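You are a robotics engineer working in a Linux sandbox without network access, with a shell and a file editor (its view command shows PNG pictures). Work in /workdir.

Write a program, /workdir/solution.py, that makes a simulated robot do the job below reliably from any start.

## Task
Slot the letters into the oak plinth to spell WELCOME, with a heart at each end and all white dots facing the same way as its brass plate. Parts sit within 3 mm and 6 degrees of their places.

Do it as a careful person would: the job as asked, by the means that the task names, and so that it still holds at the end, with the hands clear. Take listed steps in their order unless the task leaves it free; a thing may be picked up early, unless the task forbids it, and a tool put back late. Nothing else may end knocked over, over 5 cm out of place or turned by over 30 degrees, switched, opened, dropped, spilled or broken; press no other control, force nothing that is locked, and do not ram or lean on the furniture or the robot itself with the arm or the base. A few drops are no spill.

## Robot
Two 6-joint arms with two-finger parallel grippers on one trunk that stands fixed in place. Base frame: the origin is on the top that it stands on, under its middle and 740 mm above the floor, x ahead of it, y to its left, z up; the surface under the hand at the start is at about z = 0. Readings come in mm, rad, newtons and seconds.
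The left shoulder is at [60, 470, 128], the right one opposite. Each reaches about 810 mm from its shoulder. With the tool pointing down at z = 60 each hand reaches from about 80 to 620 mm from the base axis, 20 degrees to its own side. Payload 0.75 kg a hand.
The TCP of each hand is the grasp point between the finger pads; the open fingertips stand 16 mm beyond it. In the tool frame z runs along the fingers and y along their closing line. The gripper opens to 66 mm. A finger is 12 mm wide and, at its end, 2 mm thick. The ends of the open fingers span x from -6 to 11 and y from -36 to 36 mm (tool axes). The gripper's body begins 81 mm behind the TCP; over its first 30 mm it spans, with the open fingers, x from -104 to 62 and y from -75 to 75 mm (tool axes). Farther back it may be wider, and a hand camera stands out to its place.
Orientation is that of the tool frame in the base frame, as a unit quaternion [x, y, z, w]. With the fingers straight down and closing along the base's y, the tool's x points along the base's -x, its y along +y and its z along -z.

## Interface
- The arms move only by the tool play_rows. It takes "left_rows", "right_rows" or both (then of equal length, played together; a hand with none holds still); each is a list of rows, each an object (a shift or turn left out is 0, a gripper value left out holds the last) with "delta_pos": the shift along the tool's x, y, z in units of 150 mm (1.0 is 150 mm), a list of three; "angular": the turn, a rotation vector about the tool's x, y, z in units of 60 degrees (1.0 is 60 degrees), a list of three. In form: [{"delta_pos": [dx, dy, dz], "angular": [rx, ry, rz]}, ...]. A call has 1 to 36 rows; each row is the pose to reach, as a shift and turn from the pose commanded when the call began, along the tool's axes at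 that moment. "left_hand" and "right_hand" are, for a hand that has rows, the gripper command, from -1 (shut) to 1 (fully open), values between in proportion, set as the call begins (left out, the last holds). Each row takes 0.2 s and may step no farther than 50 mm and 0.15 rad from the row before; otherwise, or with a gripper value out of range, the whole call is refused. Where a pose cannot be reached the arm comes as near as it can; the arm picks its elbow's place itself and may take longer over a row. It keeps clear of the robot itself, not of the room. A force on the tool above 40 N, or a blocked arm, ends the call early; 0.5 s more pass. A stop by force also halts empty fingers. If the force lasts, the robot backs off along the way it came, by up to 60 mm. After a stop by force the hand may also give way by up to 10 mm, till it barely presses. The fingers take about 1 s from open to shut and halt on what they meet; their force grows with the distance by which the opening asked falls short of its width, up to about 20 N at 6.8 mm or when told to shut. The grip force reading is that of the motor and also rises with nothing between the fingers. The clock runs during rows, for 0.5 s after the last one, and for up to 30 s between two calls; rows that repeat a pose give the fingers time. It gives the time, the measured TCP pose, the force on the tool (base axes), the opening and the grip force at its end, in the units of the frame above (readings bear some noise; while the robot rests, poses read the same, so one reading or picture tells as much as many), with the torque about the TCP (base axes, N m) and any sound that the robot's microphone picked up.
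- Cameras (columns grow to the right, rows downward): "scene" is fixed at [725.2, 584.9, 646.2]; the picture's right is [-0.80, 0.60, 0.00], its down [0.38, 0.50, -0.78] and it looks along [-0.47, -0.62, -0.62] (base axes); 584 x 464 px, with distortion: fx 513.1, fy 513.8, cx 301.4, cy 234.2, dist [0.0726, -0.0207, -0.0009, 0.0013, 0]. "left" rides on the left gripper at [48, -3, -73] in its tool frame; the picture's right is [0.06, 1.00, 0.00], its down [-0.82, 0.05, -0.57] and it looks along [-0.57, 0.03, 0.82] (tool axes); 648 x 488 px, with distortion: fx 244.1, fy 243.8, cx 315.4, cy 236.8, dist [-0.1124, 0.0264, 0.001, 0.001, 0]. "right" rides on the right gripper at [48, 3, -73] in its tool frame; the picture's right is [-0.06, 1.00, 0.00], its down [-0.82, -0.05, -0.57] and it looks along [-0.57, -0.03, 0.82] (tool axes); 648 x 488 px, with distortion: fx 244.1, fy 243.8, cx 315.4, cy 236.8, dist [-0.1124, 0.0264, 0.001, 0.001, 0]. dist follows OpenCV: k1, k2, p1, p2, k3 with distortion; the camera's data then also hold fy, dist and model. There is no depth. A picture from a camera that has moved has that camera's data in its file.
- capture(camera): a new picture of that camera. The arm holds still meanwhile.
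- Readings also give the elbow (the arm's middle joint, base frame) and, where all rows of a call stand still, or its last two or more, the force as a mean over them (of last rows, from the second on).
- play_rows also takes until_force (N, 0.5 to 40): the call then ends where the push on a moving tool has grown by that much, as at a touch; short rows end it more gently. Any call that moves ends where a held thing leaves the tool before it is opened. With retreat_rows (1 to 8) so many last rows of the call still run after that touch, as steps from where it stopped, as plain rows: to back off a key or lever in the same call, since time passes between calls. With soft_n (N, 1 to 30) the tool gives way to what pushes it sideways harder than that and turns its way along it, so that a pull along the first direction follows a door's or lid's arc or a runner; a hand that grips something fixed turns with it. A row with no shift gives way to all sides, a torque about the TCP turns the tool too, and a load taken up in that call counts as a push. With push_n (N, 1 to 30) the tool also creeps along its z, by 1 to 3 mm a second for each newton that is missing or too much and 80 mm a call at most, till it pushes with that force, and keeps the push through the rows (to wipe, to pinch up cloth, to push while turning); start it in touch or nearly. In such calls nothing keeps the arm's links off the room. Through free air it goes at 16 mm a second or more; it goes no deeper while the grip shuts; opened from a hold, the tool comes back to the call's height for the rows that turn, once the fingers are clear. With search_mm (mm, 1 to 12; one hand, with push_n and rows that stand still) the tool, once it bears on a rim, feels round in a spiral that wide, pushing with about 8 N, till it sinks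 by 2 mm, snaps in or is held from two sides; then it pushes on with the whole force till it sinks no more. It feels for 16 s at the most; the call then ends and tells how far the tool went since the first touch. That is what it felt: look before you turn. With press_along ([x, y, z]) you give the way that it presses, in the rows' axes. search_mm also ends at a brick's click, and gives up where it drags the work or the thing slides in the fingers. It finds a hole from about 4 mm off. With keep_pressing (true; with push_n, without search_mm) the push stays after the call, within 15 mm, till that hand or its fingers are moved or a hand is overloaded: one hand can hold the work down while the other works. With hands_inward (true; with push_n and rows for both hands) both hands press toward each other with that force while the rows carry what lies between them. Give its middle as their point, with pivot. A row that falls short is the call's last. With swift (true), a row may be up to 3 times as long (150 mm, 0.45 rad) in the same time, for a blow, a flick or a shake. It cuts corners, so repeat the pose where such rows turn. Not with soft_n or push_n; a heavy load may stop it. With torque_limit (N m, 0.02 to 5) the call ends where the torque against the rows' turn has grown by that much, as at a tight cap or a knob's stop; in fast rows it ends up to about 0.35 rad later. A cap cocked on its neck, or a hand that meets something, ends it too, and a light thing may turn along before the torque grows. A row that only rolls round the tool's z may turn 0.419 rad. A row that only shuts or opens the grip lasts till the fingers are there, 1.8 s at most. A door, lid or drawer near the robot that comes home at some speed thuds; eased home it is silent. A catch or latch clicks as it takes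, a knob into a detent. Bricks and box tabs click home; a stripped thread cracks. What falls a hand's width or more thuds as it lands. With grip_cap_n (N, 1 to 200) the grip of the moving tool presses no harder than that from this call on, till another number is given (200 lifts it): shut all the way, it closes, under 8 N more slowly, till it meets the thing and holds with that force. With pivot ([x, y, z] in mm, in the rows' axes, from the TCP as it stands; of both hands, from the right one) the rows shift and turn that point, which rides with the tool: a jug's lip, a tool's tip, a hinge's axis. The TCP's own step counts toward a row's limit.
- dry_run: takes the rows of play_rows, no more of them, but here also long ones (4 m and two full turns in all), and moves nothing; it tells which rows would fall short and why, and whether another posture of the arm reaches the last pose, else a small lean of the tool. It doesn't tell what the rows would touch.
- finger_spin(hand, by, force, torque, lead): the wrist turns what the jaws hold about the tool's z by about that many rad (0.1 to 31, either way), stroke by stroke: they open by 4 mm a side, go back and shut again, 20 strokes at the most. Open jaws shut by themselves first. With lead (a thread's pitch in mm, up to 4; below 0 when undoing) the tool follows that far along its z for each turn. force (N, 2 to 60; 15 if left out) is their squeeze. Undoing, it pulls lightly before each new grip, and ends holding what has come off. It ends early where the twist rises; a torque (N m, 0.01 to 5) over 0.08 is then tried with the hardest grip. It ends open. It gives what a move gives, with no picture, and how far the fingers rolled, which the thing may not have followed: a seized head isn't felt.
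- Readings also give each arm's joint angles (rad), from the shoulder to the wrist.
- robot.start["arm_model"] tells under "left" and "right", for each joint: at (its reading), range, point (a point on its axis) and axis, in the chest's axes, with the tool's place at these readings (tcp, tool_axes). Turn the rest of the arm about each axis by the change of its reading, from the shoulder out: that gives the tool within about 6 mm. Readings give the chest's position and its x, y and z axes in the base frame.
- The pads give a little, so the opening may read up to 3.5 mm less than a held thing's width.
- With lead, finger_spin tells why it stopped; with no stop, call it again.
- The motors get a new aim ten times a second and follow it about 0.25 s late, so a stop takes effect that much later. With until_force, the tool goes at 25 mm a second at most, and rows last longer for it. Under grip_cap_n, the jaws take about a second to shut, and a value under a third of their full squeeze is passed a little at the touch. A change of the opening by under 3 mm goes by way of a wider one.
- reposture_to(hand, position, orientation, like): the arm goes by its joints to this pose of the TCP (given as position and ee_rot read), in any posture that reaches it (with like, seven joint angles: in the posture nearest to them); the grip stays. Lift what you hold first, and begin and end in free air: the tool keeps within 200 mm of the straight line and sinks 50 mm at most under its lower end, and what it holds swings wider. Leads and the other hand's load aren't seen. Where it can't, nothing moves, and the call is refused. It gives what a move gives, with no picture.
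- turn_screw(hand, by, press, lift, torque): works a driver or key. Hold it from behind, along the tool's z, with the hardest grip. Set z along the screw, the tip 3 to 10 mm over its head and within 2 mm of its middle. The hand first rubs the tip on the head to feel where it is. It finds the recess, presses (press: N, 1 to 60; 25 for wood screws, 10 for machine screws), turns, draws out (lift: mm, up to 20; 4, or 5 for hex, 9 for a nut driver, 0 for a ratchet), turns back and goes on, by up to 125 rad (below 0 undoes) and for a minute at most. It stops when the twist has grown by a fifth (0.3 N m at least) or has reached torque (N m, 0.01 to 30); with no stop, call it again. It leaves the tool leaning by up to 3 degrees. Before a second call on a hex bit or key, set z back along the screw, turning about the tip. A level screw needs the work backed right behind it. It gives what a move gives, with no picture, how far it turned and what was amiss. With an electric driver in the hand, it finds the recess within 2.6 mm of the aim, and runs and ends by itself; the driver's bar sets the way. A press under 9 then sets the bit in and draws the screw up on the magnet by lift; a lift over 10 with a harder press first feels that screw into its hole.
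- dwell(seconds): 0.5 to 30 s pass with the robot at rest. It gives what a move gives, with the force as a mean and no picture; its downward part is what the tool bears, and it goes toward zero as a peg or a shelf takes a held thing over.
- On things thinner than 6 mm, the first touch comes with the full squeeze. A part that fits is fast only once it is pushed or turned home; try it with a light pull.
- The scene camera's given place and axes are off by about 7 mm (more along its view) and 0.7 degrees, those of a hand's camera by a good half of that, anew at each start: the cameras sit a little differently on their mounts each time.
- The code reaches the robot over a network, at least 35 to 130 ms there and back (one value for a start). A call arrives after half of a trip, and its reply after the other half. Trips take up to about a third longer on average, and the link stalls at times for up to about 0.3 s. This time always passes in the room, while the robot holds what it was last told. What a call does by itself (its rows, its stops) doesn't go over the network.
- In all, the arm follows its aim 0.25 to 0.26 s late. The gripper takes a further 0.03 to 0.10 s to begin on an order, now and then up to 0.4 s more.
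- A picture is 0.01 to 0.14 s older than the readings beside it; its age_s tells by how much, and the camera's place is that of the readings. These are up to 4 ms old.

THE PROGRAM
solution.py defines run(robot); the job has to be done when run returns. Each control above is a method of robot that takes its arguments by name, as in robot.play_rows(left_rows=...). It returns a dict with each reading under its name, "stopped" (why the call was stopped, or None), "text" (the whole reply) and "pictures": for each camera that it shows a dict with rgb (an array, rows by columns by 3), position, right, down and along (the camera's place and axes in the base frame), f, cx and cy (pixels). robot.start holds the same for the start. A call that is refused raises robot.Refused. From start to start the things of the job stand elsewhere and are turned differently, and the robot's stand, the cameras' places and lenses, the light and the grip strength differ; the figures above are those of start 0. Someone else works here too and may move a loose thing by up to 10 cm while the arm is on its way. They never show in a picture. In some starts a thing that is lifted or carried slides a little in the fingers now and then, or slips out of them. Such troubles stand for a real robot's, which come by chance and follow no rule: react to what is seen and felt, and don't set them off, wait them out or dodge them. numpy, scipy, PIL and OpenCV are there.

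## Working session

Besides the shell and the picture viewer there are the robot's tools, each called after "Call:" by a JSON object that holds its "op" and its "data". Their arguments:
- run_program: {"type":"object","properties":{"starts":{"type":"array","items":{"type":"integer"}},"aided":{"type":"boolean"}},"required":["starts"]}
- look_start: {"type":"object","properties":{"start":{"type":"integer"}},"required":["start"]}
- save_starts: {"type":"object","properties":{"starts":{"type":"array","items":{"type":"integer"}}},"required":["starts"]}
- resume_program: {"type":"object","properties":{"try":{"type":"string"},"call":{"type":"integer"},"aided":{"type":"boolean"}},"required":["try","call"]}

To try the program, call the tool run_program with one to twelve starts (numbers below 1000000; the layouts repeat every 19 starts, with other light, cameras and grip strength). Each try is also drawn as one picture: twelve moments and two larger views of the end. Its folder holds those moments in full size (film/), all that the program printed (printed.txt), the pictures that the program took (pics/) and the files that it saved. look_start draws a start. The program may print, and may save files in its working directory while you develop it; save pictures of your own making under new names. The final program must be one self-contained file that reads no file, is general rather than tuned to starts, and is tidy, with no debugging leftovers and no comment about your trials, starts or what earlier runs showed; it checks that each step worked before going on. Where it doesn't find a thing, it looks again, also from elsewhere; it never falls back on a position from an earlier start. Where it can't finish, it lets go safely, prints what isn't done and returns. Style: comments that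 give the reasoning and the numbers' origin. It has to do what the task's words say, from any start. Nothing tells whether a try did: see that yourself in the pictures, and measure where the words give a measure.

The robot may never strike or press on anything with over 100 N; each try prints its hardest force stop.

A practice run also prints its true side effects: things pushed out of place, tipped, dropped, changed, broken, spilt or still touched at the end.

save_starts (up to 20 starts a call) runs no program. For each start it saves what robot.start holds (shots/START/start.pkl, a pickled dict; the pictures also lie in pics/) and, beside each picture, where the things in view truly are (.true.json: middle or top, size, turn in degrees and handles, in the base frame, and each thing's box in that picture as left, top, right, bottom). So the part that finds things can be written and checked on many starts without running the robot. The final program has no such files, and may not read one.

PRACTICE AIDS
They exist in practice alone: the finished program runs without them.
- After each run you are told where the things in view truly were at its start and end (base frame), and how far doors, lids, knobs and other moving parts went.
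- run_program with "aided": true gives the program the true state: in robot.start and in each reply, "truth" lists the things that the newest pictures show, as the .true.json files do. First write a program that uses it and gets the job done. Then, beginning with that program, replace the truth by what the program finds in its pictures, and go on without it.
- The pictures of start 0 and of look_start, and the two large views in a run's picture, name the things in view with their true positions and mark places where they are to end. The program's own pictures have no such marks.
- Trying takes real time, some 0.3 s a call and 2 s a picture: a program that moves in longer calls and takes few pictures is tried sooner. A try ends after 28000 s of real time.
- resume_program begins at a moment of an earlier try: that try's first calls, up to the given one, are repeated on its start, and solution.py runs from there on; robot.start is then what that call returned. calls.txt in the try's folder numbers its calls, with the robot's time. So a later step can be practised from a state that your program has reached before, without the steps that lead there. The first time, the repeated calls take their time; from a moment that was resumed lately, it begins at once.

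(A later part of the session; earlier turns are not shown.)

```bash
cd /workdir; cat src/50_map.py src/60_fit.py
```

```text
# ---------------------------------------------------------------------------
# The plinth and the two holders ("bars"), and the calibration that they give
# ---------------------------------------------------------------------------

class Bar:
    """A wooden bar with a row of sockets.  Its x runs along it; its origin is on the table."""

    def __init__(self, number, size, count, pitch, mouth):
        self.number = number
        self.size = np.array(size, float)
        self.top = self.size[2]
        self.sockets = (np.arange(count) - (count - 1) / 2) * pitch
        self.mouth = np.array(mouth)
        self.pose = None
        # Points on the edges of the top face, with normals that lead off that face.
        rims = [self.outline(0.0, self.size[:2] / 2, 7.0, 1)]
        rims += [self.outline(x, self.mouth / 2, 7.0, -1) for x in self.sockets]
        self.points = np.concatenate([rim[0] for rim in rims])
        self.normals = np.concatenate([rim[1] for rim in rims])

    def outline(self, middle, half, spacing, sense):
        points, normals = [], []
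        for axis in (0, 1):
            for sign in (1, -1):
                for s in np.linspace(3 - half[axis], half[axis] - 3, max(3, int(2 * half[axis] / spacing))):
                    point, normal = np.array([middle, 0, self.top]), np.zeros(3)
                    point[axis] += s
                    point[1 - axis] += sign * half[1 - axis]
                    normal[1 - axis] = sign * sense
                    points.append(point)
                    normals.append(normal)
        return np.array(points), np.array(normals)

    def box(self):
        return shifted(self.pose, UP * self.top / 2), self.size / 2

    def holds(self, part):
        """Whether a part's tenon is in the bar."""
        return np.all(np.abs(apply(inverse(self.pose), part.pose[:3, 3])) < self.size / [2, 4, 1] - 4)

    def seat(self, k):
        """The pose of a part that sits in socket k."""
        return self.pose @ pose(at=(self.sockets[k], 0, self.top - SOCKET_DEPTH))

    def edges_in(self, view, margin):
        """The edge points that lie in the picture: their numbers, places in the camera's frame, pixels, normals."""
        relative = inverse(view.pose) @ self.pose
        points = apply(relative, self.points)
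        # Seen at under 10 degrees, the top's edges run into one another.
        steep = -unit(points) @ relative[:3, 2] > np.sin(10 * DEG)
        pixels = view.lens(points)
        hidden = (sample(view.covered, pixels) > 0) | np.isin(view.kind_at(pixels), list(PAINTED.values()))
        keep = steep & view.shows(points, margin) & ~hidden
        outward = self.normals[keep] @ relative[:3, :3].T
        pixels, normals, slope = view.edge_normals(points[keep], np.cross(outward, relative[:3, 2]), outward)
        return np.flatnonzero(keep), points[keep], pixels, normals, slope

    def match(self, view, reach):
        """Pairs the edge points with steps from lit wood to something darker that is not a part."""
        index, _, pixels, normals, _ = self.edges_in(view, reach + 3)
        offset, fall = find_steps(view, GLOW, pixels, normals, reach)
        found = pixels + offset[:, None] * normals
        on, off = view.colours(found - 2 * normals), view.colours(found + 2 * normals)
        good = (fall > 8) & (on @ GLOW > 70) & may_be_wood(on) & ~any_paint(off)
        return index[good], found[good], normals[good], offset[good]

    def agreement(self, view):
        """How many edge points are found where they should be, and how many are in the picture; each for the
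        edges that face along the bar and for those that face across it.

        Only edges whose side is hidden count: the foot of a lit side is easily taken for its top.
        """
        telling = np.sum(self.normals * (self.points - apply(inverse(self.pose), view.pose[:3, 3])), 1) > 0
        counts = telling[:, None] & (self.normals[:, :2] != 0)
        index, _, _, offset = self.match(view, 3)
        return counts[index[np.abs(offset) < 1]].sum(0), counts[self.edges_in(view, 6)[0]].sum(0)


def lit_wood(rgb):
    colours = rgb.astype(np.float32)
    return (colours @ GLOW) * ~any_paint(colours) * (may_be_wood(colours) | (woodness(colours) > -0.02))


def laid_flat(views, points):
    """The mean log brightness of wood at points, and where any view shows them."""
    total, weights = np.zeros((2,) + points.shape[:-1], np.float32)
    for view in views:
        local = view.local(points)
        colours = view.colours(view.lens(local))
        # Near and steep views show the sockets best.
        weight = view.shows(local) * ~any_paint(colours) * (1e3 * view.pose[2, 3] / np.sum(local ** 2, -1)) ** 2
        total += weight * np.log(np.maximum(colours @ GLOW, 0) * np.where(may_be_wood(colours), 1, 0.6) + 20)
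        weights += weight
    return total / np.maximum(weights, 1e-9), weights > 0


def find_bars(bars, views):
    """The (x, y, yaw) of the plinth and of each holder, or None where it doesn't show."""
    cell = 4.0
    grid = np.stack(np.meshgrid(np.arange(40, 760, cell), np.arange(-660, 660, cell)), -1)
    spots, free = [], np.ones(grid.shape[:2], bool)
    for bar, count in ((bars[0], 1), (bars[1], 2)):
        light, known = laid_flat(views, np.dstack([grid, np.full(grid.shape[:2], bar.top)]))
        known = (known & free).astype(np.float32)
        best, best_yaw = np.zeros((2,) + known.shape)
        for yaw in np.arange(0, 180, 2.5) * DEG:
            span = (np.abs(rot_z(yaw)[:2, :2]) @ (bar.size[:2] / 2 + 16) / cell).astype(int)
            local = np.abs(np.stack(np.meshgrid(*[np.arange(-n, n + 1) * cell for n in span]), -1) @ rot_z(yaw)[:2, :2])
            beyond = (local - bar.size[:2] / 2).max(-1)
            off_socket = np.maximum(np.abs(local[..., :1] - bar.sockets).min(-1) - bar.mouth[0] / 2,
                                    local[..., 1] - bar.mouth[1] / 2)
            zones = ((beyond < -2) & (off_socket > 3), off_socket < -1, (beyond > 2) & (beyond < 16))
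            shares, sums = ([cv2.filter2D(image, -1, zone.astype(np.float32) / zone.sum(), borderType=cv2.BORDER_CONSTANT)
                             for zone in zones] for image in (known, known * light))
            top, sockets, table = np.array(sums) / (np.array(shares) + 1e-3)
            # The top is lighter than its sockets and than the table round it.
            score = np.sqrt(np.maximum(top - sockets, 0) * np.maximum(top - table, 0)) * np.minimum(*shares[:2])
            best, best_yaw = np.maximum(best, score), np.where(score > best, yaw, best_yaw)
        for _ in range(count):
            peak = np.unravel_index(np.argmax(best * free), best.shape)
            # A bar in full view scores 0.5 to 0.8.
            spots.append(np.r_[grid[peak], best_yaw[peak]] if best[peak] > 0.35 else None)
            if spots[-1] is not None:
                local = np.abs((grid - grid[peak]) @ rot_z(best_yaw[peak])[:2, :2])
                free &= np.any(local > (bar.size[:2] / 2 + 6 if count == 1 else bar.size[:2] - 12), -1)
    return spots


def make_bars():
    """The plinth, then the holders: size, number of sockets, their pitch and mouth, as measured."""
    return [Bar(0, (530, 72, 30), 9, 57.0, (29.6, 19.7)),
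            Bar(1, (390, 52, 20), 5, 80.0, (31.1, 20.6)),
            Bar(2, (390, 52, 20), 5, 80.0, (31.1, 20.6))]


# What a view makes of the calibration, and for each bar how many edge points it then finds, of how many.
Fit = namedtuple("Fit", "x cov slack found sought")


class Calibration:
    """Where the cameras, the hands and the bars truly are.

    An arm's readings are off mainly by a fixed amount in each joint, at its foot
    and in its camera's mount.  Those 18 numbers for each arm, the scene camera's
    error and the bars' places are fitted together to the bars' edges in all
    pictures, which leaves about 0.5 mm and 0.1 degrees.
    """

    FIRST = {"right": 0, "left": 18, "scene": 36}
    FIRST_BAR = 42
    # What a single picture may differ from that model by.
    SLACK = np.r_[[0.5] * 3, [0.12 * DEG] * 3]
    # Neighbouring edge points err alike, so each counts as if it were this coarse (px).
    EDGE_NOISE = 1.2

    def __init__(self, start):
        self.bars = []
        self.x = np.zeros(self.FIRST_BAR + 9)
        self.mount = {}
        spread = np.eye(len(self.x))
        # The task gives 2 to 6 degrees at the tool; nearly all of it arises in the wrist.
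        joints = np.array([1.2, 0.7, 0.7, 2.8, 2.8, 2.8]) * DEG
        for hand, k in ((hand, self.FIRST[hand]) for hand in HANDS):
            tool, slope = jacobian(hand, np.array(start["arm_model"][hand]["at"])[REAL_JOINTS])
            self.mount[hand] = inverse(tool) @ camera_pose(start["pictures"][hand])
            # Joints, foot and mount; the task gives about 4 mm and 0.4 degrees for the mount.
            block = np.diag(np.r_[joints, [6.0] * 3, [0.5 * DEG] * 3, [3.0] * 3, [0.35 * DEG] * 3])
            # The fingertips are off by millimetres only, so the foot makes up for the joints there.
            block[6:9, :6] = -tool[:3, :3] @ slope[:3] * joints
            spread[k:k + 18, k:k + 18] = block
        spread[36:42, 36:42] = np.diag(np.r_[6.0, 6.0, 10.0, [0.8 * DEG] * 3])
        self.first_cov = spread @ spread.T
        self.mean, self.cov = self.x.copy(), self.first_cov.copy()

    def bar_slice(self, bar):
        return slice(self.FIRST_BAR + 3 * bar.number, self.FIRST_BAR + 3 * bar.number + 3)

    def loosen(self, bar, by):
        """The bar may have moved by so many mm, at its middle or at its ends."""
        s = self.bar_slice(bar)
        self.cov[s, s] += np.diag([by, by, by / 250]) ** 2

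    def put_bar(self, bar, spot, doubt):
        self.x[self.bar_slice(bar)] = self.mean[self.bar_slice(bar)] = spot
        self.loosen(bar, doubt)
        if bar not in self.bars:
            self.bars.append(bar)
        self.place_bars()

    def place_bars(self):
        for bar in self.bars:
            x, y, yaw = self.x[self.bar_slice(bar)]
            bar.pose = pose(rot_z(yaw), (x, y, 0))

    def reopen(self):
        """Forgets what single views have taught, before all of them are fitted at once."""
        self.cov = self.first_cov.copy()
        self.mean[:self.FIRST_BAR] = 0
        for bar in self.bars:
            self.loosen(bar, 100.0)

    def foot(self, hand):
        k = self.FIRST[hand]
        return shifted(from_twist(self.x[k + 6:k + 12]), SHOULDER[hand]) @ pose(at=-SHOULDER[hand])

    def offsets(self, hand):
        return self.x[self.FIRST[hand]:self.FIRST[hand] + 6]

    def tool(self, hand, q):
        """The tool's true pose at the joint readings q."""
        return self.foot(hand) @ forward(hand, q + self.offsets(hand))

    def joints(self, hand, tools):
        """The joint readings at which the tool truly has this pose, or each of an array of poses."""
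        return backward(hand, inverse(self.foot(hand)) @ tools) - self.offsets(hand)

    def eye(self, hand):
        """The hand camera's true pose in the tool's frame."""
        k = self.FIRST[hand]
        return from_twist(self.x[k + 12:k + 18]) @ self.mount[hand]

    def place(self, view):
        """Sets the view's pose; returns the camera's twist for a change of each fitted number."""
        k = self.FIRST[view.camera]
        slope = np.zeros((6, len(self.x)))
        if view.camera == "scene":
            camera = view.read @ from_twist(self.x[k:k + 6])
            slope[:, k:k + 6] = np.eye(6)
        else:
            hand = view.camera
            # The camera's own reading is finer than that of the joints.
            rest = inverse(forward(hand, view.joints) @ self.mount[hand]) @ view.read
            tool, by_joint = jacobian(hand, view.joints + self.offsets(hand))
            camera = self.foot(hand) @ tool @ self.eye(hand) @ rest
            from_tool = adjoint(inverse(self.eye(hand)))
            slope[:, k:k + 6] = from_tool @ by_joint
            slope[:, k + 6:k + 12] = adjoint(inverse(shifted(camera, -SHOULDER[hand] - self.x[k + 6:k + 9])))
            slope[:, k + 12:k + 18] = from_tool
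        view.pose = camera @ from_twist(view.slack)
        return slope

    def doubt(self, view):
        """By how many pixels the bars may be off in this view."""
        slope = self.place(view)
        cov = np.zeros((6, 6))
        for bar in self.bars:
            relative = slope.copy()
            relative[:, self.bar_slice(bar)] -= adjoint(inverse(shifted(view.pose, -bar.pose[:3, 3])))[:, [0, 1, 5]]
            cov += relative @ self.cov @ relative.T / len(self.bars)
        height = max(view.pose[2, 3], 100.0)
        return view.focal[0] * np.sqrt(np.trace(cov[:3, :3]) / height ** 2 + np.trace(cov[3:, 3:]))

    def swing(self, view, span):
        """Tries all turns of a view up to span, and keeps the one that shows the bars best."""
        parts = [bar.edges_in(view, -10) for bar in self.bars]
        points, pixels, normals, slope = (np.concatenate([p[i] for p in parts]) for i in (1, 2, 3, 4))
        pivot = np.zeros(3) if view.camera == "scene" else inverse(self.eye(view.camera))[:3, 3]
        flow = np.einsum("nij,njk->nik", slope, np.stack([np.cross(points - pivot, e) for e in np.eye(3)], -1))
        steps = np.arange(-span, span + 1e-6, 3.4 / view.focal[0])
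        turns = np.array(np.meshgrid(steps, steps, steps)).reshape(3, -1).T
        wood = cv2.GaussianBlur(lit_wood(view.rgb), (0, 0), 2.0)
        moved = pixels[::2] + np.einsum("nik,wk->wni", flow[::2], turns)
        step = sample(wood, moved - 3 * normals[::2]) - sample(wood, moved + 3 * normals[::2])
        turn = turns[np.argmax((step.clip(-40, 40) * view.inside(moved)).sum(1))]
        view.slack = to_twist(from_twist(view.slack) @ from_twist(np.r_[pivot, turn]) @ pose(at=-pivot))
        self.place(view)

    def fit(self, views, reaches):
        """Gauss-Newton over all numbers, with the edges sought anew within each of the reaches (px)."""
        prior = np.linalg.inv(self.cov)
        for reach in reaches:
            for view in views:
                self.place(view)
            matches = [[bar.match(view, reach) for bar in self.bars] for view in views]
            for _ in range(2):
                info, pull, own = prior.copy(), prior @ (self.mean - self.x), []
                for view, match in zip(views, matches):
                    h, g = self.normal_equations(view, match, reach)
                    # The view's own slack is solved for and dropped (Schur complement).
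                    gain = np.linalg.solve(h[:6, :6], np.c_[h[:6, 6:], g[:6]])
                    info += h[6:, 6:] - h[6:, :6] @ gain[:, :-1]
                    pull += g[6:] - h[6:, :6] @ gain[:, -1]
                    own.append(gain)
                step = np.linalg.solve(info, pull)
                self.x += step
                for view, gain in zip(views, own):
                    view.slack = view.slack + gain[:, -1] - gain[:, :-1] @ step
                self.place_bars()
        for view in views:
            self.place(view)
        return np.linalg.inv(info)

    def normal_equations(self, view, match, reach):
        slope = self.place(view)
        rows, misses = [], []
        for bar, (index, found, normals, _) in zip(self.bars, match):
            world = apply(bar.pose, bar.points[index])
            points = view.local(world)
            pixels, lens = view.lens_slope(points)
            across = np.einsum("ni,nij->nj", normals, lens)
            by_camera = np.c_[-across, np.cross(across, points)]
            by_all = by_camera @ slope
            across = across @ view.pose[:3, :3].T
            by_all[:, self.bar_slice(bar)] = np.c_[across[:, :2], np.cross(world - bar.pose[:3, 3], across)[:, 2]]
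            rows.append(np.c_[by_camera, by_all])
            misses.append(np.sum((found - pixels) * normals, 1))
        rows, miss = np.concatenate(rows), np.concatenate(misses)
        weight = 1 / (1 + (3 * miss / reach) ** 2) ** 2 / self.EDGE_NOISE ** 2
        h, g = rows.T @ (rows * weight[:, None]), rows.T @ (weight * miss)
        h[:6, :6] += np.diag(self.SLACK ** -2)
        g[:6] -= view.slack * self.SLACK ** -2
        return h, g

    def commit(self, cov):
        """What was fitted becomes the prior for later pictures."""
        self.mean, self.cov = self.x.copy(), (cov + cov.T) / 2

    def learn(self, view, reaches, loose=()):
        """Fits one more view, with some bars free to have moved.  Returns the result, but doesn't keep it."""
        cov = self.cov.copy()
        for bar in loose:
            self.loosen(bar, 8.0)
        fitted_cov = self.fit([view], reaches)
        found, sought = np.stack([bar.agreement(view) for bar in self.bars], 1)
        result = Fit(self.x.copy(), fitted_cov, view.slack, found, sought)
        self.keep(view, Fit(self.mean, cov, np.zeros(6), None, None))
        return result

    def keep(self, view, fit):
        self.x, view.slack = fit.x.copy(), fit.slack
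        self.commit(fit.cov)
        self.place_bars()
        self.place(view)

    def tie(self, view, swing):
        """Brings a survey's view into line with the bars and learns from it, unless they then fail to agree with it."""
        doubt = self.doubt(view)
        if sum(len(bar.edges_in(view, 6)[0]) for bar in self.bars) < 30:
            return False
        if doubt > 5 and swing:
            self.swing(view, min(2.0 * doubt, 46) / view.focal[0])
        fit = self.learn(view, (8, 8, 5, 3, 2) if doubt > 2.5 else (4, 2))
        agrees = fit.found.sum() > 0.4 * fit.sought.sum()
        if agrees:
            self.keep(view, fit)
        return agrees

    def absorb(self, view):
        """Learns from a later view, and follows the bars, which slide at a push of a few newtons.

        Returns False if a bar is clearly not where it was, nor near there.
        """
        fit = self.learn(view, (5, 3, 2))
        # A bar that is in its place has 90 % or more of its edge points found.
        astray = np.any(fit.found + 1.5 < 0.75 * fit.sought, 1)
        if astray.any():
            second = self.learn(view, (18, 12, 8, 5, 3, 2), list(itertools.compress(self.bars, astray)))
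            if (second.found.sum() > fit.found.sum() + 2
                    and np.all((second.found + 1 > 0.7 * second.sought)[astray])):
                fit = second
        if fit.found.sum() > 0.5 * fit.sought.sum():
            self.keep(view, fit)
        return not np.any((fit.sought > 15) & (fit.found < 0.25 * fit.sought))


# ---------------------------------------------------------------------------
# Fitting a part to pictures
# ---------------------------------------------------------------------------

def behind_bars(bars, eye, points):
    """Which points (base frame) a bar hides from this eye."""
    hidden = np.zeros(len(points), bool)
    low = np.flatnonzero(points[:, 2] < 30)
    for bar in bars if len(low) else ():
        to_bar = inverse(bar.pose)
        starts = apply(to_bar, points[low]) - [0, 0, bar.top / 2]
        ways = apply(to_bar, eye) - [0, 0, bar.top / 2] - starts + 1e-9
        a, b = (-bar.size / 2 - starts) / ways, (bar.size / 2 - starts) / ways
        hidden[low] |= np.maximum(a, b).min(1) > np.maximum(np.minimum(a, b).max(1), 0)
    return hidden


def in_sight(view, bars, points):
    """Which points (base frame) neither a bar nor a finger hides."""
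    local = view.local(points)
    seen = view.shows(local)
    if view.camera != "scene":  # a hand's camera looks along the gap, so the fingers hide nothing in it
        seen |= (np.abs(apply(view.eye, local)[:, 1]) < view.opening / 2 + 3) & view.inside(view.lens(local))
    return seen & ~behind_bars(bars, view.pose[:3, 3], points)


def visible_edges(shape, at, view, bars):
    """The edge points that a view shows of a part: their numbers, whether each is on the paint's rim,
    their places in the camera's frame, and their pixels and outward normals in the picture."""
    sight = unit(apply(inverse(at), view.pose[:3, 3]) - shape.edge_at)
    first, second = np.sum(sight * shape.edge_first, 1), np.sum(sight * shape.edge_second, 1)
    contour = shape.edge_convex & (first * second < 0)
    # Faces seen at under 8 degrees are too thin in the picture to tell their two edges apart.
    crease = (shape.edge_sharp | shape.edge_joint) & (np.minimum(first, second) > 0.14)
    index = np.flatnonzero(contour | crease)
    beside = shape.edge_at[index] + 0.4 * (shape.edge_first + shape.edge_second)[index]
    rim = (shape.edge_label[index] == PAINT) & (shape.edge_joint[index]
                                                | contour[index] & (shape.cast(beside, -sight[index]) != PAINT))
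    free = (shape.cast(beside, sight[index]) == 0) & in_sight(view, bars, apply(at, shape.edge_at[index]))
    index, rim = index[free], rim[free]
    relative = inverse(view.pose) @ at
    points, rot = apply(relative, shape.edge_at[index]), relative[:3, :3]
    pixels, normals, _ = view.edge_normals(points, shape.edge_along[index] @ rot.T, shape.edge_out[index] @ rot.T)
    return index, rim, points, pixels, normals


def match_part(shape, at, view, bars, reach):
    """Pairs a part's visible edges with steps in the picture; within a wide reach (px), only its rim.

    Returns the edges' numbers, the steps' pixels, normals and offsets, whether each is on
    the paint's rim, and how many rim points were sought.
    """
    index, rim, _, pixels, normals = visible_edges(shape, at, view, bars)
    offset, fall = np.zeros(len(index)), np.zeros(len(index))
    for some, mix in ((rim, TINT[shape.colour]), (~rim & (reach <= 3), None)):
        if some.any():
            offset[some], fall[some] = find_steps(view, mix, pixels[some], normals[some], reach)
    found = pixels + offset[:, None] * normals
    on, off = (is_paint(shape.colour, view.colours(found + k * normals)) for k in (-1.5, 3.0))
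    good = np.where(rim, (fall > 5) & on & ~off, fall > 15)
    # A rim can't show against another part, nor where its own colour is lost.
    masked = any_paint(view.colours(pixels + 3 * normals)) | is_untold(view.colours(pixels - 2 * normals))
    sought = rim & (good | ~masked)
    return index[good], found[good], normals[good], offset[good], rim[good], int(sought.sum())


def fit_part(shape, at, views, bars, spread, reaches):
    """Moves a part's pose onto its edges in the views.

    spread: 6 x 6 square root of the covariance of its twist from the given pose, about its
    middle and in the base's axes.  Returns the pose and the share of its rim that was found.
    """
    prior, loose, share = at, np.linalg.inv(spread @ spread.T), 0.0
    for reach in reaches:
        matches = [match_part(shape, at, view, bars, reach) for view in views]
        for _ in range(2):
            middle = apply(at, shape.middle)
            back = np.r_[apply(prior, shape.middle) - middle, to_twist(pose(prior[:3, :3] @ at[:3, :3].T))[3:]]
            info, pull, close = loose.copy(), loose @ back, 0
            for view, (index, found, normals, _, rim, _) in zip(views, matches):
                world = apply(at, shape.edge_at[index])
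                pixels, lens = view.lens_slope(view.local(world))
                across = np.einsum("ni,nij->nj", normals, lens) @ view.pose[:3, :3].T
                rows = np.c_[across, np.cross(world - middle, across)]
                miss = np.sum((found - pixels) * normals, 1)
                weight = np.where(rim, 1.0, 0.5) / (1 + (2 * miss / reach) ** 2) ** 2
                info += rows.T @ (rows * weight[:, None])
                pull += rows.T @ (weight * miss)
                close += np.sum(rim & (np.abs(miss) < 1.2))
            at = shifted(from_twist(np.linalg.solve(info, pull)) @ shifted(at, -middle), middle)
        # With little of the rim in sight, the share says nothing either way.
        share = (close + 3) / (sum(match[5] for match in matches) + 5)
    return at, share


def spread_of(*sigmas):
    """The spread for fit_part from three sigmas in mm and three in degrees."""
    return np.diag(np.array(sigmas, float) * [1, 1, 1, DEG, DEG, DEG])


ANY_WAY = spread_of(10, 10, 6, 10, 10, 20)
AT_REST = spread_of(4, 4, 0.5, 0.6, 0.6, 6)
```

```bash
cd /workdir; cat src/65_parts.py src/70_room.py src/72_grasps.py src/74_held.py
```

```text
# ---------------------------------------------------------------------------
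# Finding the parts
# ---------------------------------------------------------------------------

HALF_TURN = pose(rot_z(np.pi))
UPSIDE_DOWN = pose(rot_x(np.pi), (COLLAR_TOP + TOP) * UP)


class Part:
    """A letter or heart at a pose."""

    def __init__(self, shape, at):
        self.shape, self.pose = shape, at
        # How surely the dots are on the face that the pose has in front; a lopsided letter shows it by its form.
        self.sure = 0.0 if shape.name in SYMMETRIC else np.inf

    def middle(self):
        return apply(self.pose, self.shape.middle)

    def box(self):
        return self.pose @ pose(at=self.shape.middle), self.shape.half

    def hides(self, eye, points):
        """Which points (base frame) it hides from an eye."""
        to_part = inverse(self.pose)
        start, ends = apply(to_part, eye), apply(to_part, points)
        return self.shape.cast(ends, unit(start - ends)) > 0

    def look_for_dots(self, view, bars, others):
        """Weighs what a view shows of the dots, and turns the pose round if they are on its back."""
        eye = view.pose[:3, 3]
        side = np.sign(apply(inverse(self.pose), eye)[1])
        points = apply(self.pose, Shape.lift(self.shape.face_points, [side * HALF_THICK]))
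        # A dot is 4 mm wide, and must cover some pixels in both directions.
        slant = side * unit(eye - points[0]) @ self.pose[:3, 1]
        width = 4 * slant * view.focal[0] / np.linalg.norm(eye - points[0])
        seen = in_sight(view, bars, points)
        if width < 1.3 or slant < 0.3 or seen.mean() < 0.5:
            return
        for part in others:
            seen &= ~part.hides(eye, points)
        colours = view.colours(view.project(points[seen]))
        if seen.mean() < 0.5 or is_paint(self.shape.colour, colours).mean() < 0.6:
            return
        # The paint's weakest colour is as strong as the rest on a dot.  Shadows leave that ratio alone.
        weak, strong = colours.T[[0, 1] if self.shape.colour == "green" else [1, 0]]
        white = (weak + 3) / (strong + 3)
        spots = (np.percentile(white, 94) - np.median(white)) / (1.001 - min(np.median(white), 1))
        # A plain face gives under 0.15, a dotted one over 0.33.
        self.sure -= side * np.clip((spots - 0.24) / 0.12, -1, 1) * min(width / 3, 1) ** 2 * seen.mean()
        if self.sure < 0:
            self.pose, self.sure = self.pose @ HALF_TURN, -self.sure


def plate_evidence(view, bars, plinth, parts):
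    """Above 0 if a view says that the plate is on the plinth's -y side, below 0 if on its other side."""
    eye = apply(inverse(plinth.pose), view.pose[:3, 3])
    side = np.sign(eye[1])
    eye[1] -= side * plinth.size[1] / 2
    # Pixels to a mm of the side's height.
    fineness = view.focal[0] / np.linalg.norm(eye) * side * eye[1] / np.hypot(eye[1], eye[2])
    steps = []
    # The plate is 100 x 16 mm, in the middle of the side.  Both its ends must show the same step in colour.
    for end in (-1, 1):
        means = []
        for xs in (np.arange(22, 46, 2.0), np.arange(55, 80, 2.0)):
            points = apply(plinth.pose, np.array([(end * x, side * (plinth.size[1] / 2 + 1), z)
                                                  for x in xs for z in (11, 14, 17)]))
            seen = in_sight(view, bars, points)
            for part in parts:
                seen &= ~part.hides(view.pose[:3, 3], points)
            if seen.mean() < 0.5 or fineness < 0.12:
                return 0.0
            means.append(np.log(np.median(view.colours(view.project(points[seen])), 0) + 10))
        steps.append(means[1] - means[0])
    contrast = np.sqrt(max(steps[0] @ steps[1], 0))
    return -side * np.clip((contrast - 0.14) / 0.08, -1, 1) * min(fineness / 0.5, 1) ** 2


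def nearest_views(views, bars, at, count):
    """The views that show a place (a small cloud of points) best, from ways that differ."""
    middle = at.mean(0)
    ways = unit(np.array([view.pose[:3, 3] for view in views]) - middle)
    worth = np.array([in_sight(view, bars, at).mean() * view.focal[0] / np.linalg.norm(view.pose[:3, 3] - middle)
                      for view in views])
    chosen = []
    while len(chosen) < count and worth.max() > 0.12:
        chosen.append(int(np.argmax(worth)))
        worth *= 1 - 0.6 * np.maximum(ways @ ways[chosen[-1]], 0) ** 8
        worth[chosen[-1]] = 0
    return [views[k] for k in chosen]


def carve(views, bars, points, kinds):
    """For each kind of paint, the share of the views that show it at each point; 0 where they can't tell its depth."""
    hits, ways = np.zeros((len(kinds), len(points)), np.float32), np.zeros((len(kinds), len(points), 3), np.float32)
    misses = np.zeros(len(points), np.float32)
    alive = np.arange(len(points))
    for view in views:
        some = alive[in_sight(view, bars, points[alive])]
        local = view.local(points[some])
        kind = view.new_kind_at(view.lens(local))
        weight = np.minimum(view.focal[0] / np.linalg.norm(local, axis=1), 1)
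        misses[some] += weight * (kind <= WOODEN)
        for k, wanted in enumerate(kinds):
            hit = kind == wanted
            hits[k, some[hit]] += weight[hit]
            ways[k, some[hit]] += weight[hit, None] * unit(local[hit]) @ view.pose[:3, :3].T
        alive = alive[misses[alive] < 1.5 + hits[:, alive].max(0)]
    # Rays that run within 12 degrees of one another leave the depth open.
    crossed = np.linalg.norm(ways, axis=-1) < 0.98 * hits
    return crossed * hits / (hits + misses + 0.2)


def likeness(shape, at, views, bars):
    """The area (mm2) of paint and wood that the views show where this pose has them, less twice the area
    where they show the table; and the share of its paint that they confirm."""
    score, confirmed, paint = 0.0, 0.0, 1e-6
    corners = apply(at, shape.hull_points)
    for view in views:
        outline = view.project(corners)
        depth = np.linalg.norm(view.local(corners.mean(0)))
        low, high = np.maximum(outline.min(0), 0), np.minimum(outline.max(0), view.size - 1)
        stride = max(1.5 * view.focal[0] / depth, 1.0)
        pixels = np.stack(np.meshgrid(*[np.arange(a, b, stride) for a, b in zip(low, high)]), -1).reshape(-1, 2)
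        if len(pixels) < 10:
            continue
        relative = inverse(at) @ view.pose
        rays = view.rays(pixels)
        label, reach = shape.cast(relative[:3, 3], rays @ relative[:3, :3].T, depth=True)
        met = label > 0
        label, pixels = label[met], pixels[met]
        seen = in_sight(view, bars, apply(view.pose, rays[met] * reach[met, None]))
        label, kind = label[seen], view.new_kind_at(pixels[seen])
        area = (stride * depth / view.focal[0]) ** 2 * min(view.focal[0] / depth, 1)
        right = np.sum((label == PAINT) & (kind == PAINTED[shape.colour]))
        wrong = np.sum((label == PAINT) & (kind <= WOODEN))
        score += area * (right - 2 * wrong + np.sum((label == WOOD) * np.select([kind == WOODEN, kind == 0], [1, -1], -0.5)))
        confirmed, paint = confirmed + area * right, paint + area * (right + wrong)
    return score / max(len(views), 1), confirmed / paint


def guesses(shape, poses, solid, corner, cell, shifts, count):
    """The best of a shape's poses by how much of its paint lies in a carved volume.

    The poses are given about the volume's middle; each is tried at all shifts (in cells).
    """
    strides = np.array(solid.strides) // solid.itemsize
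    middle = corner + cell * (np.array(solid.shape) // 2) * [1, 1, 0]
    points = np.einsum("pij,nj->pni", poses[:, :3, :3], shape.paint_points) + poses[:, None, :3, 3]
    cells = np.round((points + middle - corner) / cell).astype(int) @ strides
    scores = np.array([solid.take(cells + shift @ strides, mode="clip").sum(1) for shift in shifts])
    kept = []
    for k in np.argsort(-scores.max(0)):
        at = shifted(poses[k], middle + cell * shifts[scores[:, k].argmax()])
        if all(gap(twin, earlier)[1] > 35 * DEG for twin in twins(shape, at) for earlier in kept):
            kept.append(at)
            if len(kept) == count:
                break
    return kept


def twins(shape, at):
    """The poses in which a shape looks as in this one, but for the dots."""
    return [at, at @ HALF_TURN][:1 + (shape.name in SYMMETRIC)]


def resting_poses(shape):
    poses = np.array([pose(rot_z(yaw)) @ rest for rest in shape.rests for yaw in np.arange(0, 360, 15) * DEG])
    poses[:, :2, 3] -= (poses[:, :3, :3] @ shape.paint_points.mean(0) + poses[:, :3, 3])[:, :2]
    return poses


def tumbled_poses(shape):
    """Poses turned every way, for a part that leans on something."""
    poses = np.array([pose(rot) for rot in Rotation.random(1500, np.random.default_rng(0)).as_matrix()])
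    poses[:, :2, 3] = -(poses[:, :3, :3] @ shape.paint_points.mean(0))[:, :2]
    poses[:, 2, 3] = -(poses[:, 2, :3] @ shape.hull_points.T).min(1)
    return poses


def overlaps(shape, at, bars, parts):
    """Whether a pose would put more than a twentieth of a part's paint inside a bar, another part or the table."""
    points = apply(at, shape.paint_points)
    inside = points[:, 2] < -2
    for box, half in (bar.box() for bar in bars):
        inside |= np.all(np.abs(apply(inverse(box), points)) < half - 1, 1)
    for part in parts:
        inside |= part.shape.clearance(apply(inverse(part.pose), points)) < -1
    return inside.mean() > 0.05


Match = namedtuple("Match", "worth rim confirmed shape pose")


def try_pose(shape, at, views, bars, known):
    """Fits a shape to the views from a guess.  Its worth is 0 if it can't be the thing."""
    at, rim = fit_part(shape, at, views[:5], bars, ANY_WAY, (8, 5, 3))
    score, confirmed = likeness(shape, at, views, bars)
    possible = confirmed > 0.8 and rim > 0.35 and not overlaps(shape, at, bars, known)
    return Match(possible * score * rim, rim, confirmed, shape, at)


def identify(views, bars, known, shapes, seed):
    """Matches of the shapes with the paint round a seed, the best first."""
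    cell = 4.0
    corner = np.r_[seed[:2] - 22 * cell, 0.0]
    points = corner + cell * np.moveaxis(np.indices((45, 45, 34)), 0, -1)
    share = carve(views, bars, points.reshape(-1, 3), [PAINTED[shapes[0].colour]]).reshape(points.shape[:3])
    for part in known:
        share[part.shape.clearance(apply(inverse(part.pose), points)) < 1] = 0
    solid = (4 * share - 2.6).clip(-1.2, 1).astype(np.float32)
    shifts = np.array([(x, y, z) for x in range(-5, 6) for y in range(-5, 6) for z in (0, 2, 4) if x * x + y * y < 30])
    matches = []

    def add(trials):
        matches.extend(try_pose(shape, at, views, bars, known) for shape, at in trials)
        matches.sort(key=lambda match: -match.worth)
        return matches[0]

    for poses_of, shifts in ((resting_poses, shifts), (tumbled_poses, shifts[(shifts % 2 == 0).all(1)])):
        best = add((shape, at) for shape in shapes
                   for at in guesses(shape, poses_of(shape), solid, corner, cell, shifts, 3 + 10 // len(shapes)))
        # An L fits on an E and a C on an O, and the paint of many letters fits on itself upside down.
        best = add(itertools.product(shapes, (best.pose, best.pose @ HALF_TURN)))
        best = add((best.shape, best.pose @ UPSIDE_DOWN @ turn) for turn in (np.eye(4), HALF_TURN))
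        if best.confirmed > 0.92 and best.rim > 0.8:
            break
    return matches


def lacking(parts):
    """The names of the parts that a list lacks."""
    return Counter(WORD + (SPARE,)) - Counter(part.shape.name for part in parts)


def find_part(views, bars, known, colour, seed, strict):
    """The lacking part at a seed, or None.  If strict, it has to beat all other shapes clearly."""
    views = nearest_views(views, bars, seed + 25 * np.r_[np.eye(3), -np.eye(3)], 8)
    shapes = [shape for name, shape in SHAPES.items() if shape.colour == colour and (strict or name in lacking(known))]
    best, *rest = identify(views, bars, known, shapes, seed)
    rival = max([match.worth for match in rest if match.shape is not best.shape], default=0)
    # A true part is worth 400 and more, a phantom between two others under 100.
    if best.worth < 120 or best.shape.name not in lacking(known):
        return None
    # The closest rival, a C on an O, is worth a tenth less where the views show the C's gap.
    if strict and (best.rim < 0.75 or rival > 0.95 * best.worth):
        return None
    return Part(best.shape, fit_part(best.shape, best.pose, views, bars, ANY_WAY, (3, 2, 2))[0])


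def find_parts(views, bars, known):
    """The parts, other than the known ones, that the views show.

    The plain ones are taken first; that leaves fewer names and less paint for the doubtful ones.
    """
    cell = 8.0
    points = (np.array([-40, -664, 4]) + cell * np.moveaxis(np.indices((102, 167, 12)), 0, -1)).reshape(-1, 3)
    parts = list(known)
    for view in views:
        view.mask_parts(parts)
    shares = carve(views, bars, points, list(PAINTED.values()))
    for (colour, share), strict in itertools.product(zip(PAINTED, shares), (True, False)):
        spots = points[share > 0.7]
        while any(SHAPES[name].colour == colour for name in lacking(parts)):
            for part in parts:
                spots = spots[part.shape.clearance(apply(inverse(part.pose), spots)) > 7]
            near = np.linalg.norm(spots[:, None] - spots, axis=-1) < 30
            # The smallest part fills 30 cells.
            if not len(spots) or near.sum(1).max() < 10:
                break
            cluster = near[near.sum(1).argmax()]
            part = find_part(views, bars, parts, colour, spots[cluster].mean(0), strict)
            if part:
                parts.append(part)
                for view in views:
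                    view.mask_parts(parts)
            else:
                spots = spots[~cluster]
    return parts[len(known):]


# ---------------------------------------------------------------------------
# What the arms must keep clear of
# ---------------------------------------------------------------------------

# The table ends about 700 mm to either side, and a wall may stand right there.
SIDE_LIMIT = 665.0
FRONT_LIMIT = 780.0
TRUNK_RADIUS = 48.0
# An arm's base: the plate's radius and height, then the column's.
PLATE, COLUMN = (118.0, 9.0), (72.0, 190.0)
LINK_RADIUS = 36.0
PARK = np.array([0.0, -0.2, 1.45, 0.0, 1.75, 0.0])


def box_distance(local, half):
    beyond = np.abs(local) - half
    return np.linalg.norm(np.maximum(beyond, 0), axis=-1) + np.minimum(beyond.max(-1), 0)


def robot_clearance(points):
    """How far points are from the trunk and the arms' bases."""
    x, y, z = np.moveaxis(points, -1, 0)
    from_waist = np.hypot(x - SHOULDER["left"][0], np.abs(y) - SHOULDER["left"][1])
    return np.minimum.reduce([np.hypot(x, y) - TRUNK_RADIUS]
                             + [np.maximum(from_waist - radius, z - top) for radius, top in (PLATE, COLUMN)])


def fixed_clearance(points):
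    """How far points are from the table, the room's sides and the robot."""
    x, y, z = np.moveaxis(points, -1, 0)
    return np.minimum.reduce([z, SIDE_LIMIT - np.abs(y), FRONT_LIMIT - x, robot_clearance(points)])


class Obstacles:
    """The fixed things, and the boxes of some bars and parts."""

    def __init__(self, things):
        boxes = [thing.box() for thing in things]
        self.poses = np.array([at for at, _ in boxes]).reshape(-1, 4, 4)
        self.halves = np.array([half for _, half in boxes]).reshape(-1, 3)

    def box_clearance(self, points, enough=40.0):
        """How far each point is from the nearest box, up to enough."""
        middle = points.mean(0)
        reach = np.linalg.norm(points - middle, axis=1).max() + enough
        out = np.full(len(points), enough)
        offsets = np.einsum("ni,nij->nj", middle - self.poses[:, :3, 3], self.poses[:, :3, :3])
        near = box_distance(offsets, self.halves) < reach
        for at, half in zip(self.poses[near], self.halves[near]):
            out = np.minimum(out, box_distance((points - at[:3, 3]) @ at[:3, :3], half))
        return out

    def clearance(self, points):
        return np.minimum(self.box_clearance(points), fixed_clearance(points)).min()

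    def arm_clearance(self, hand, q, tool):
        """The room round the gripper's body and the links, also from the arm's own upper arm."""
        joints = chain(hand, q)[1]
        shoulder, elbow, wrist = joints[1:4]
        kink = shoulder + rot_z(MIRROR[hand] * q[0]) @ rot_y(q[1]) @ (UPPER_ARM * UP)
        body = apply(tool, BODY_POINTS)
        upper = unit(kink - shoulder)
        along = ((body - shoulder) @ upper).clip(0, UPPER_ARM[2])
        own = np.linalg.norm(body - shoulder - along[:, None] * upper, axis=1).min()
        links = np.r_[np.linspace(wrist, elbow, 4), [kink]]
        spare = np.minimum(self.box_clearance(links, 80.0), fixed_clearance(links)).min()
        return min(self.clearance(body), min(own, spare) - LINK_RADIUS)


# ---------------------------------------------------------------------------
# Ways to hold a part
# ---------------------------------------------------------------------------

# The fingers touch with their last 12 mm; this is the middle of that patch in the tool's frame.
PAD = np.array([2.5, 0.0, 9.0])
FINGERTIP = np.array([3.0, 0.0, 16.0])
PAD_POINTS = np.array([(x, 0, z) for x in (-4, -2, 0, 2, 4) for z in (-5, -2.5, 0, 2.5, 5)])
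# The open fingers stand this far off a part on each side: as a rule, and where things are crowded.
WIDE_GAP, NARROW_GAP = 8.0, 4.5
# Where a part has two narrow sides that are parallel or nearly so, besides its collar: x, z and the width there.
SIDES = {"W": [(0, 50, 43.6), (0, 72, 50.8)], "E": [(-2.5, 49.3, 32.2), (0, 73.5, 37.2)],
         "L": [(-12.9, 45, 11.4), (-12.9, 65, 11.4)], "C": [(-17, 49, 11.3)], "O": [(0, 49, 45)],
         "M": [(0, 35, 48), (0, 55, 48), (0, 72, 48)], "heart": [(0, 48, 49)]}


class Grasp:
    """The tool's pose in a part's frame, and the part's width between the fingers."""

    def __init__(self, tool, width, cost=0.0):
        self.tool, self.width, self.cost = tool, width, cost
        self.by_faces = abs(tool[1, 1]) > 0.7

    def opening(self, finger_gap):
        return min(self.width + 2 * finger_gap, FULL_OPENING)

    def moved_to(self, tool):
        return Grasp(tool, self.width, self.cost)

    def as_closed(self, tool):
        """The grasp that results if the fingers shut at this pose: they centre the part and turn it square to them."""
        closing = self.tool[:3, 1]
        pad = apply(tool, PAD)
        pad -= closing * ((pad - apply(self.tool, PAD)) @ closing)
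        return self.moved_to(pad_pose(closing, unit(tool[:3, 2] - closing * (tool[:3, 2] @ closing)), pad))


def pad_pose(closing, along, at):
    rot = np.array([np.cross(closing, along), closing, along]).T
    return pose(rot, at - rot @ PAD)


def face_grasps(shape):
    """Grasps on the two faces from all round the outline, at the best spot in each of nine zones."""
    spots = Shape.lift(shape.grid(2.0, PAINT), [0])
    # Any lower, the fingertips would meet the plinth.
    spots = spots[spots[:, 2] > 26]
    zones = 3 * np.digitize(spots[:, 2], (40, 60)) + np.digitize(spots[:, 0], (-12, 12))
    for angle in np.arange(0, 360, 15) * DEG:
        along = np.array([np.sin(angle), 0, -np.cos(angle)])
        patches = spots[:, None] + PAD_POINTS @ pad_pose([0, 1, 0], along, PAD)[:3, :3].T
        bare, slid = ((shape.lookup(shape.labels, (patches + UP * slide)[..., ::2]) == 0).mean(1) for slide in (0, 6))
        # The pads should keep their hold if the part slides down a little.  Near the tenon and over it,
        # a push on the tenon has least leverage.
        costs = 5 * bare + 2 * slid + 0.4 * (spots[:, 0] / 17) ** 2 + spots[:, 2] / 80
        for zone in np.unique(zones[bare < 0.3]):
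            best = np.argmin(np.where((zones == zone) & (bare < 0.3), costs, np.inf))
            for flip in (1, -1):
                yield Grasp(pad_pose([0, flip, 0], along, spots[best]), 2 * HALF_THICK, costs[best])


def side_grasps(shape):
    """Grasps on the narrow sides, which alone can take a part that lies on its face."""
    for x, z, width in SIDES.get(shape.name, []) + [(0, 17.3, 48)]:
        for angle in np.arange(-90, 91, 7.5) * DEG:
            along = np.array([0, np.sin(angle), -np.cos(angle)])
            # Off the middle by 4 mm, the fingertips stay clear of a table under the far face.
            at = np.array([x, -4 * np.clip(angle / (30 * DEG), -1, 1), z])
            for flip in (1, -1):
                yield Grasp(pad_pose([flip, 0, 0], along, at), width, 2.5 if z < COLLAR_TOP else 1.5)


def touches(part):
    """The shut fingertips set on the upper face of a lying part, as grasps of no width."""
    shape, slope = part.shape, part.pose[2, 1]
    spots = shape.grid(6.0, PAINT)
    spots = spots[shape.lookup(shape.paint_depth, spots) > 3.5]
    for spot in Shape.lift(spots, [np.sign(slope) * HALF_THICK])[::2] if abs(slope) > 0.6 else ():
        for yaw, tilt in itertools.product(range(0, 360, 30), (0, -25, 25)):
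            tool = aimed_tool(yaw, tilt, apply(part.pose, spot)) @ pose(at=-FINGERTIP)
            yield Grasp(inverse(part.pose) @ tool, 0.0, np.linalg.norm(spot - shape.weight_at) / 20)


def fits(shape, grasp):
    """Whether the open fingers and the gripper's body are clear of the part itself."""
    return (shape.clearance(apply(grasp.tool, finger_points(grasp.opening(WIDE_GAP)))).min() > 4
            and shape.clearance(apply(grasp.tool, BODY_POINTS)).min() > 10)


GRASPS = {name: [grasp for grasp in (*face_grasps(shape), *side_grasps(shape)) if fits(shape, grasp)]
          for name, shape in SHAPES.items()}


# ---------------------------------------------------------------------------
# Measuring how a part sits in the fingers
# ---------------------------------------------------------------------------

# In the tool's axes: between the fingers a part can slide and swing, but hardly more.
IN_HAND = spread_of(2.5, 0.5, 2.5, 1.0, 4.0, 1.5)


def fit_held(shape, grasp, views, bars):
    """The grasp that the views show, the first being the hand's own, and the share of the rim that they show."""
    tool = views[0].pose @ inverse(views[0].eye)
    at = tool @ inverse(grasp.tool)
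    spread = adjoint(shifted(tool @ pose(at=PAD), -apply(at, shape.middle))) @ IN_HAND
    at, share = fit_part(shape, at, views, bars, spread, (10, 6, 4, 3, 3, 2))
    return grasp.moved_to(inverse(at) @ tool), share


def edge_scores(shape, at, shifts, view, slopes):
    """For each shift of a held part: the number of its edge points that lie on steps in a view, less those that don't."""
    _, rim, points, _, normals = visible_edges(shape, at, view, [])
    pixels = view.lens(points + (shifts @ view.pose[:3, :3])[:, None])
    slope = sample(slopes, pixels)
    across = slope[..., :3] * normals[:, :1] + slope[..., 3:] * normals[:, 1:]
    # A plain edge changes the colour by 6 or more a pixel.  A rim against another letter changes only the shade.
    strength = np.maximum(rim * -(across @ TINT[shape.colour]) / 6,
                          np.minimum(np.linalg.norm(across, axis=-1) / 6, 1 - 0.3 * rim))
    return ((2 * strength.clip(0, 1) - 1) * view.inside(pixels)).sum(1)


def seek_held(shape, grasp, views):
    """Like fit_held, for a part that may have slid and swung far."""
    tool = views[0].pose @ inverse(views[0].eye)
    pad = tool @ pose(at=PAD)
    slopes = [np.dstack(np.gradient(cv2.GaussianBlur(view.rgb.astype(np.float32), (0, 0), 1.2), axis=(1, 0)))
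              for view in views]

    def scores(at, shifts):
        return sum(edge_scores(shape, at, shifts, *pair) for pair in zip(views, slopes))

    steps = np.arange(-30, 31, 1.5)
    slides = np.array([(x, 0, z) for x in steps for z in steps if np.hypot(x, z) <= 30]) @ pad[:3, :3].T
    found = []
    for swing in np.arange(-100, 101, 4) * DEG:
        at = pad @ pose(rot_y(swing)) @ inverse(grasp.tool @ pose(at=PAD))
        # The pads are still on the part.
        shifts = slides[shape.clearance(apply(inverse(at), pad[:3, 3] - slides)) < 6]
        worth = scores(at, shifts)
        found.append((worth.max(), inverse(shifted(at, shifts[worth.argmax()])) @ tool))
    fits = [fit_held(shape, grasp.moved_to(guess), views, []) for _, guess in sorted(found, key=lambda f: -f[0])[:6]]
    return max(fits, key=lambda fit: scores(tool @ inverse(fit[0].tool), np.zeros((1, 3)))[0])
```

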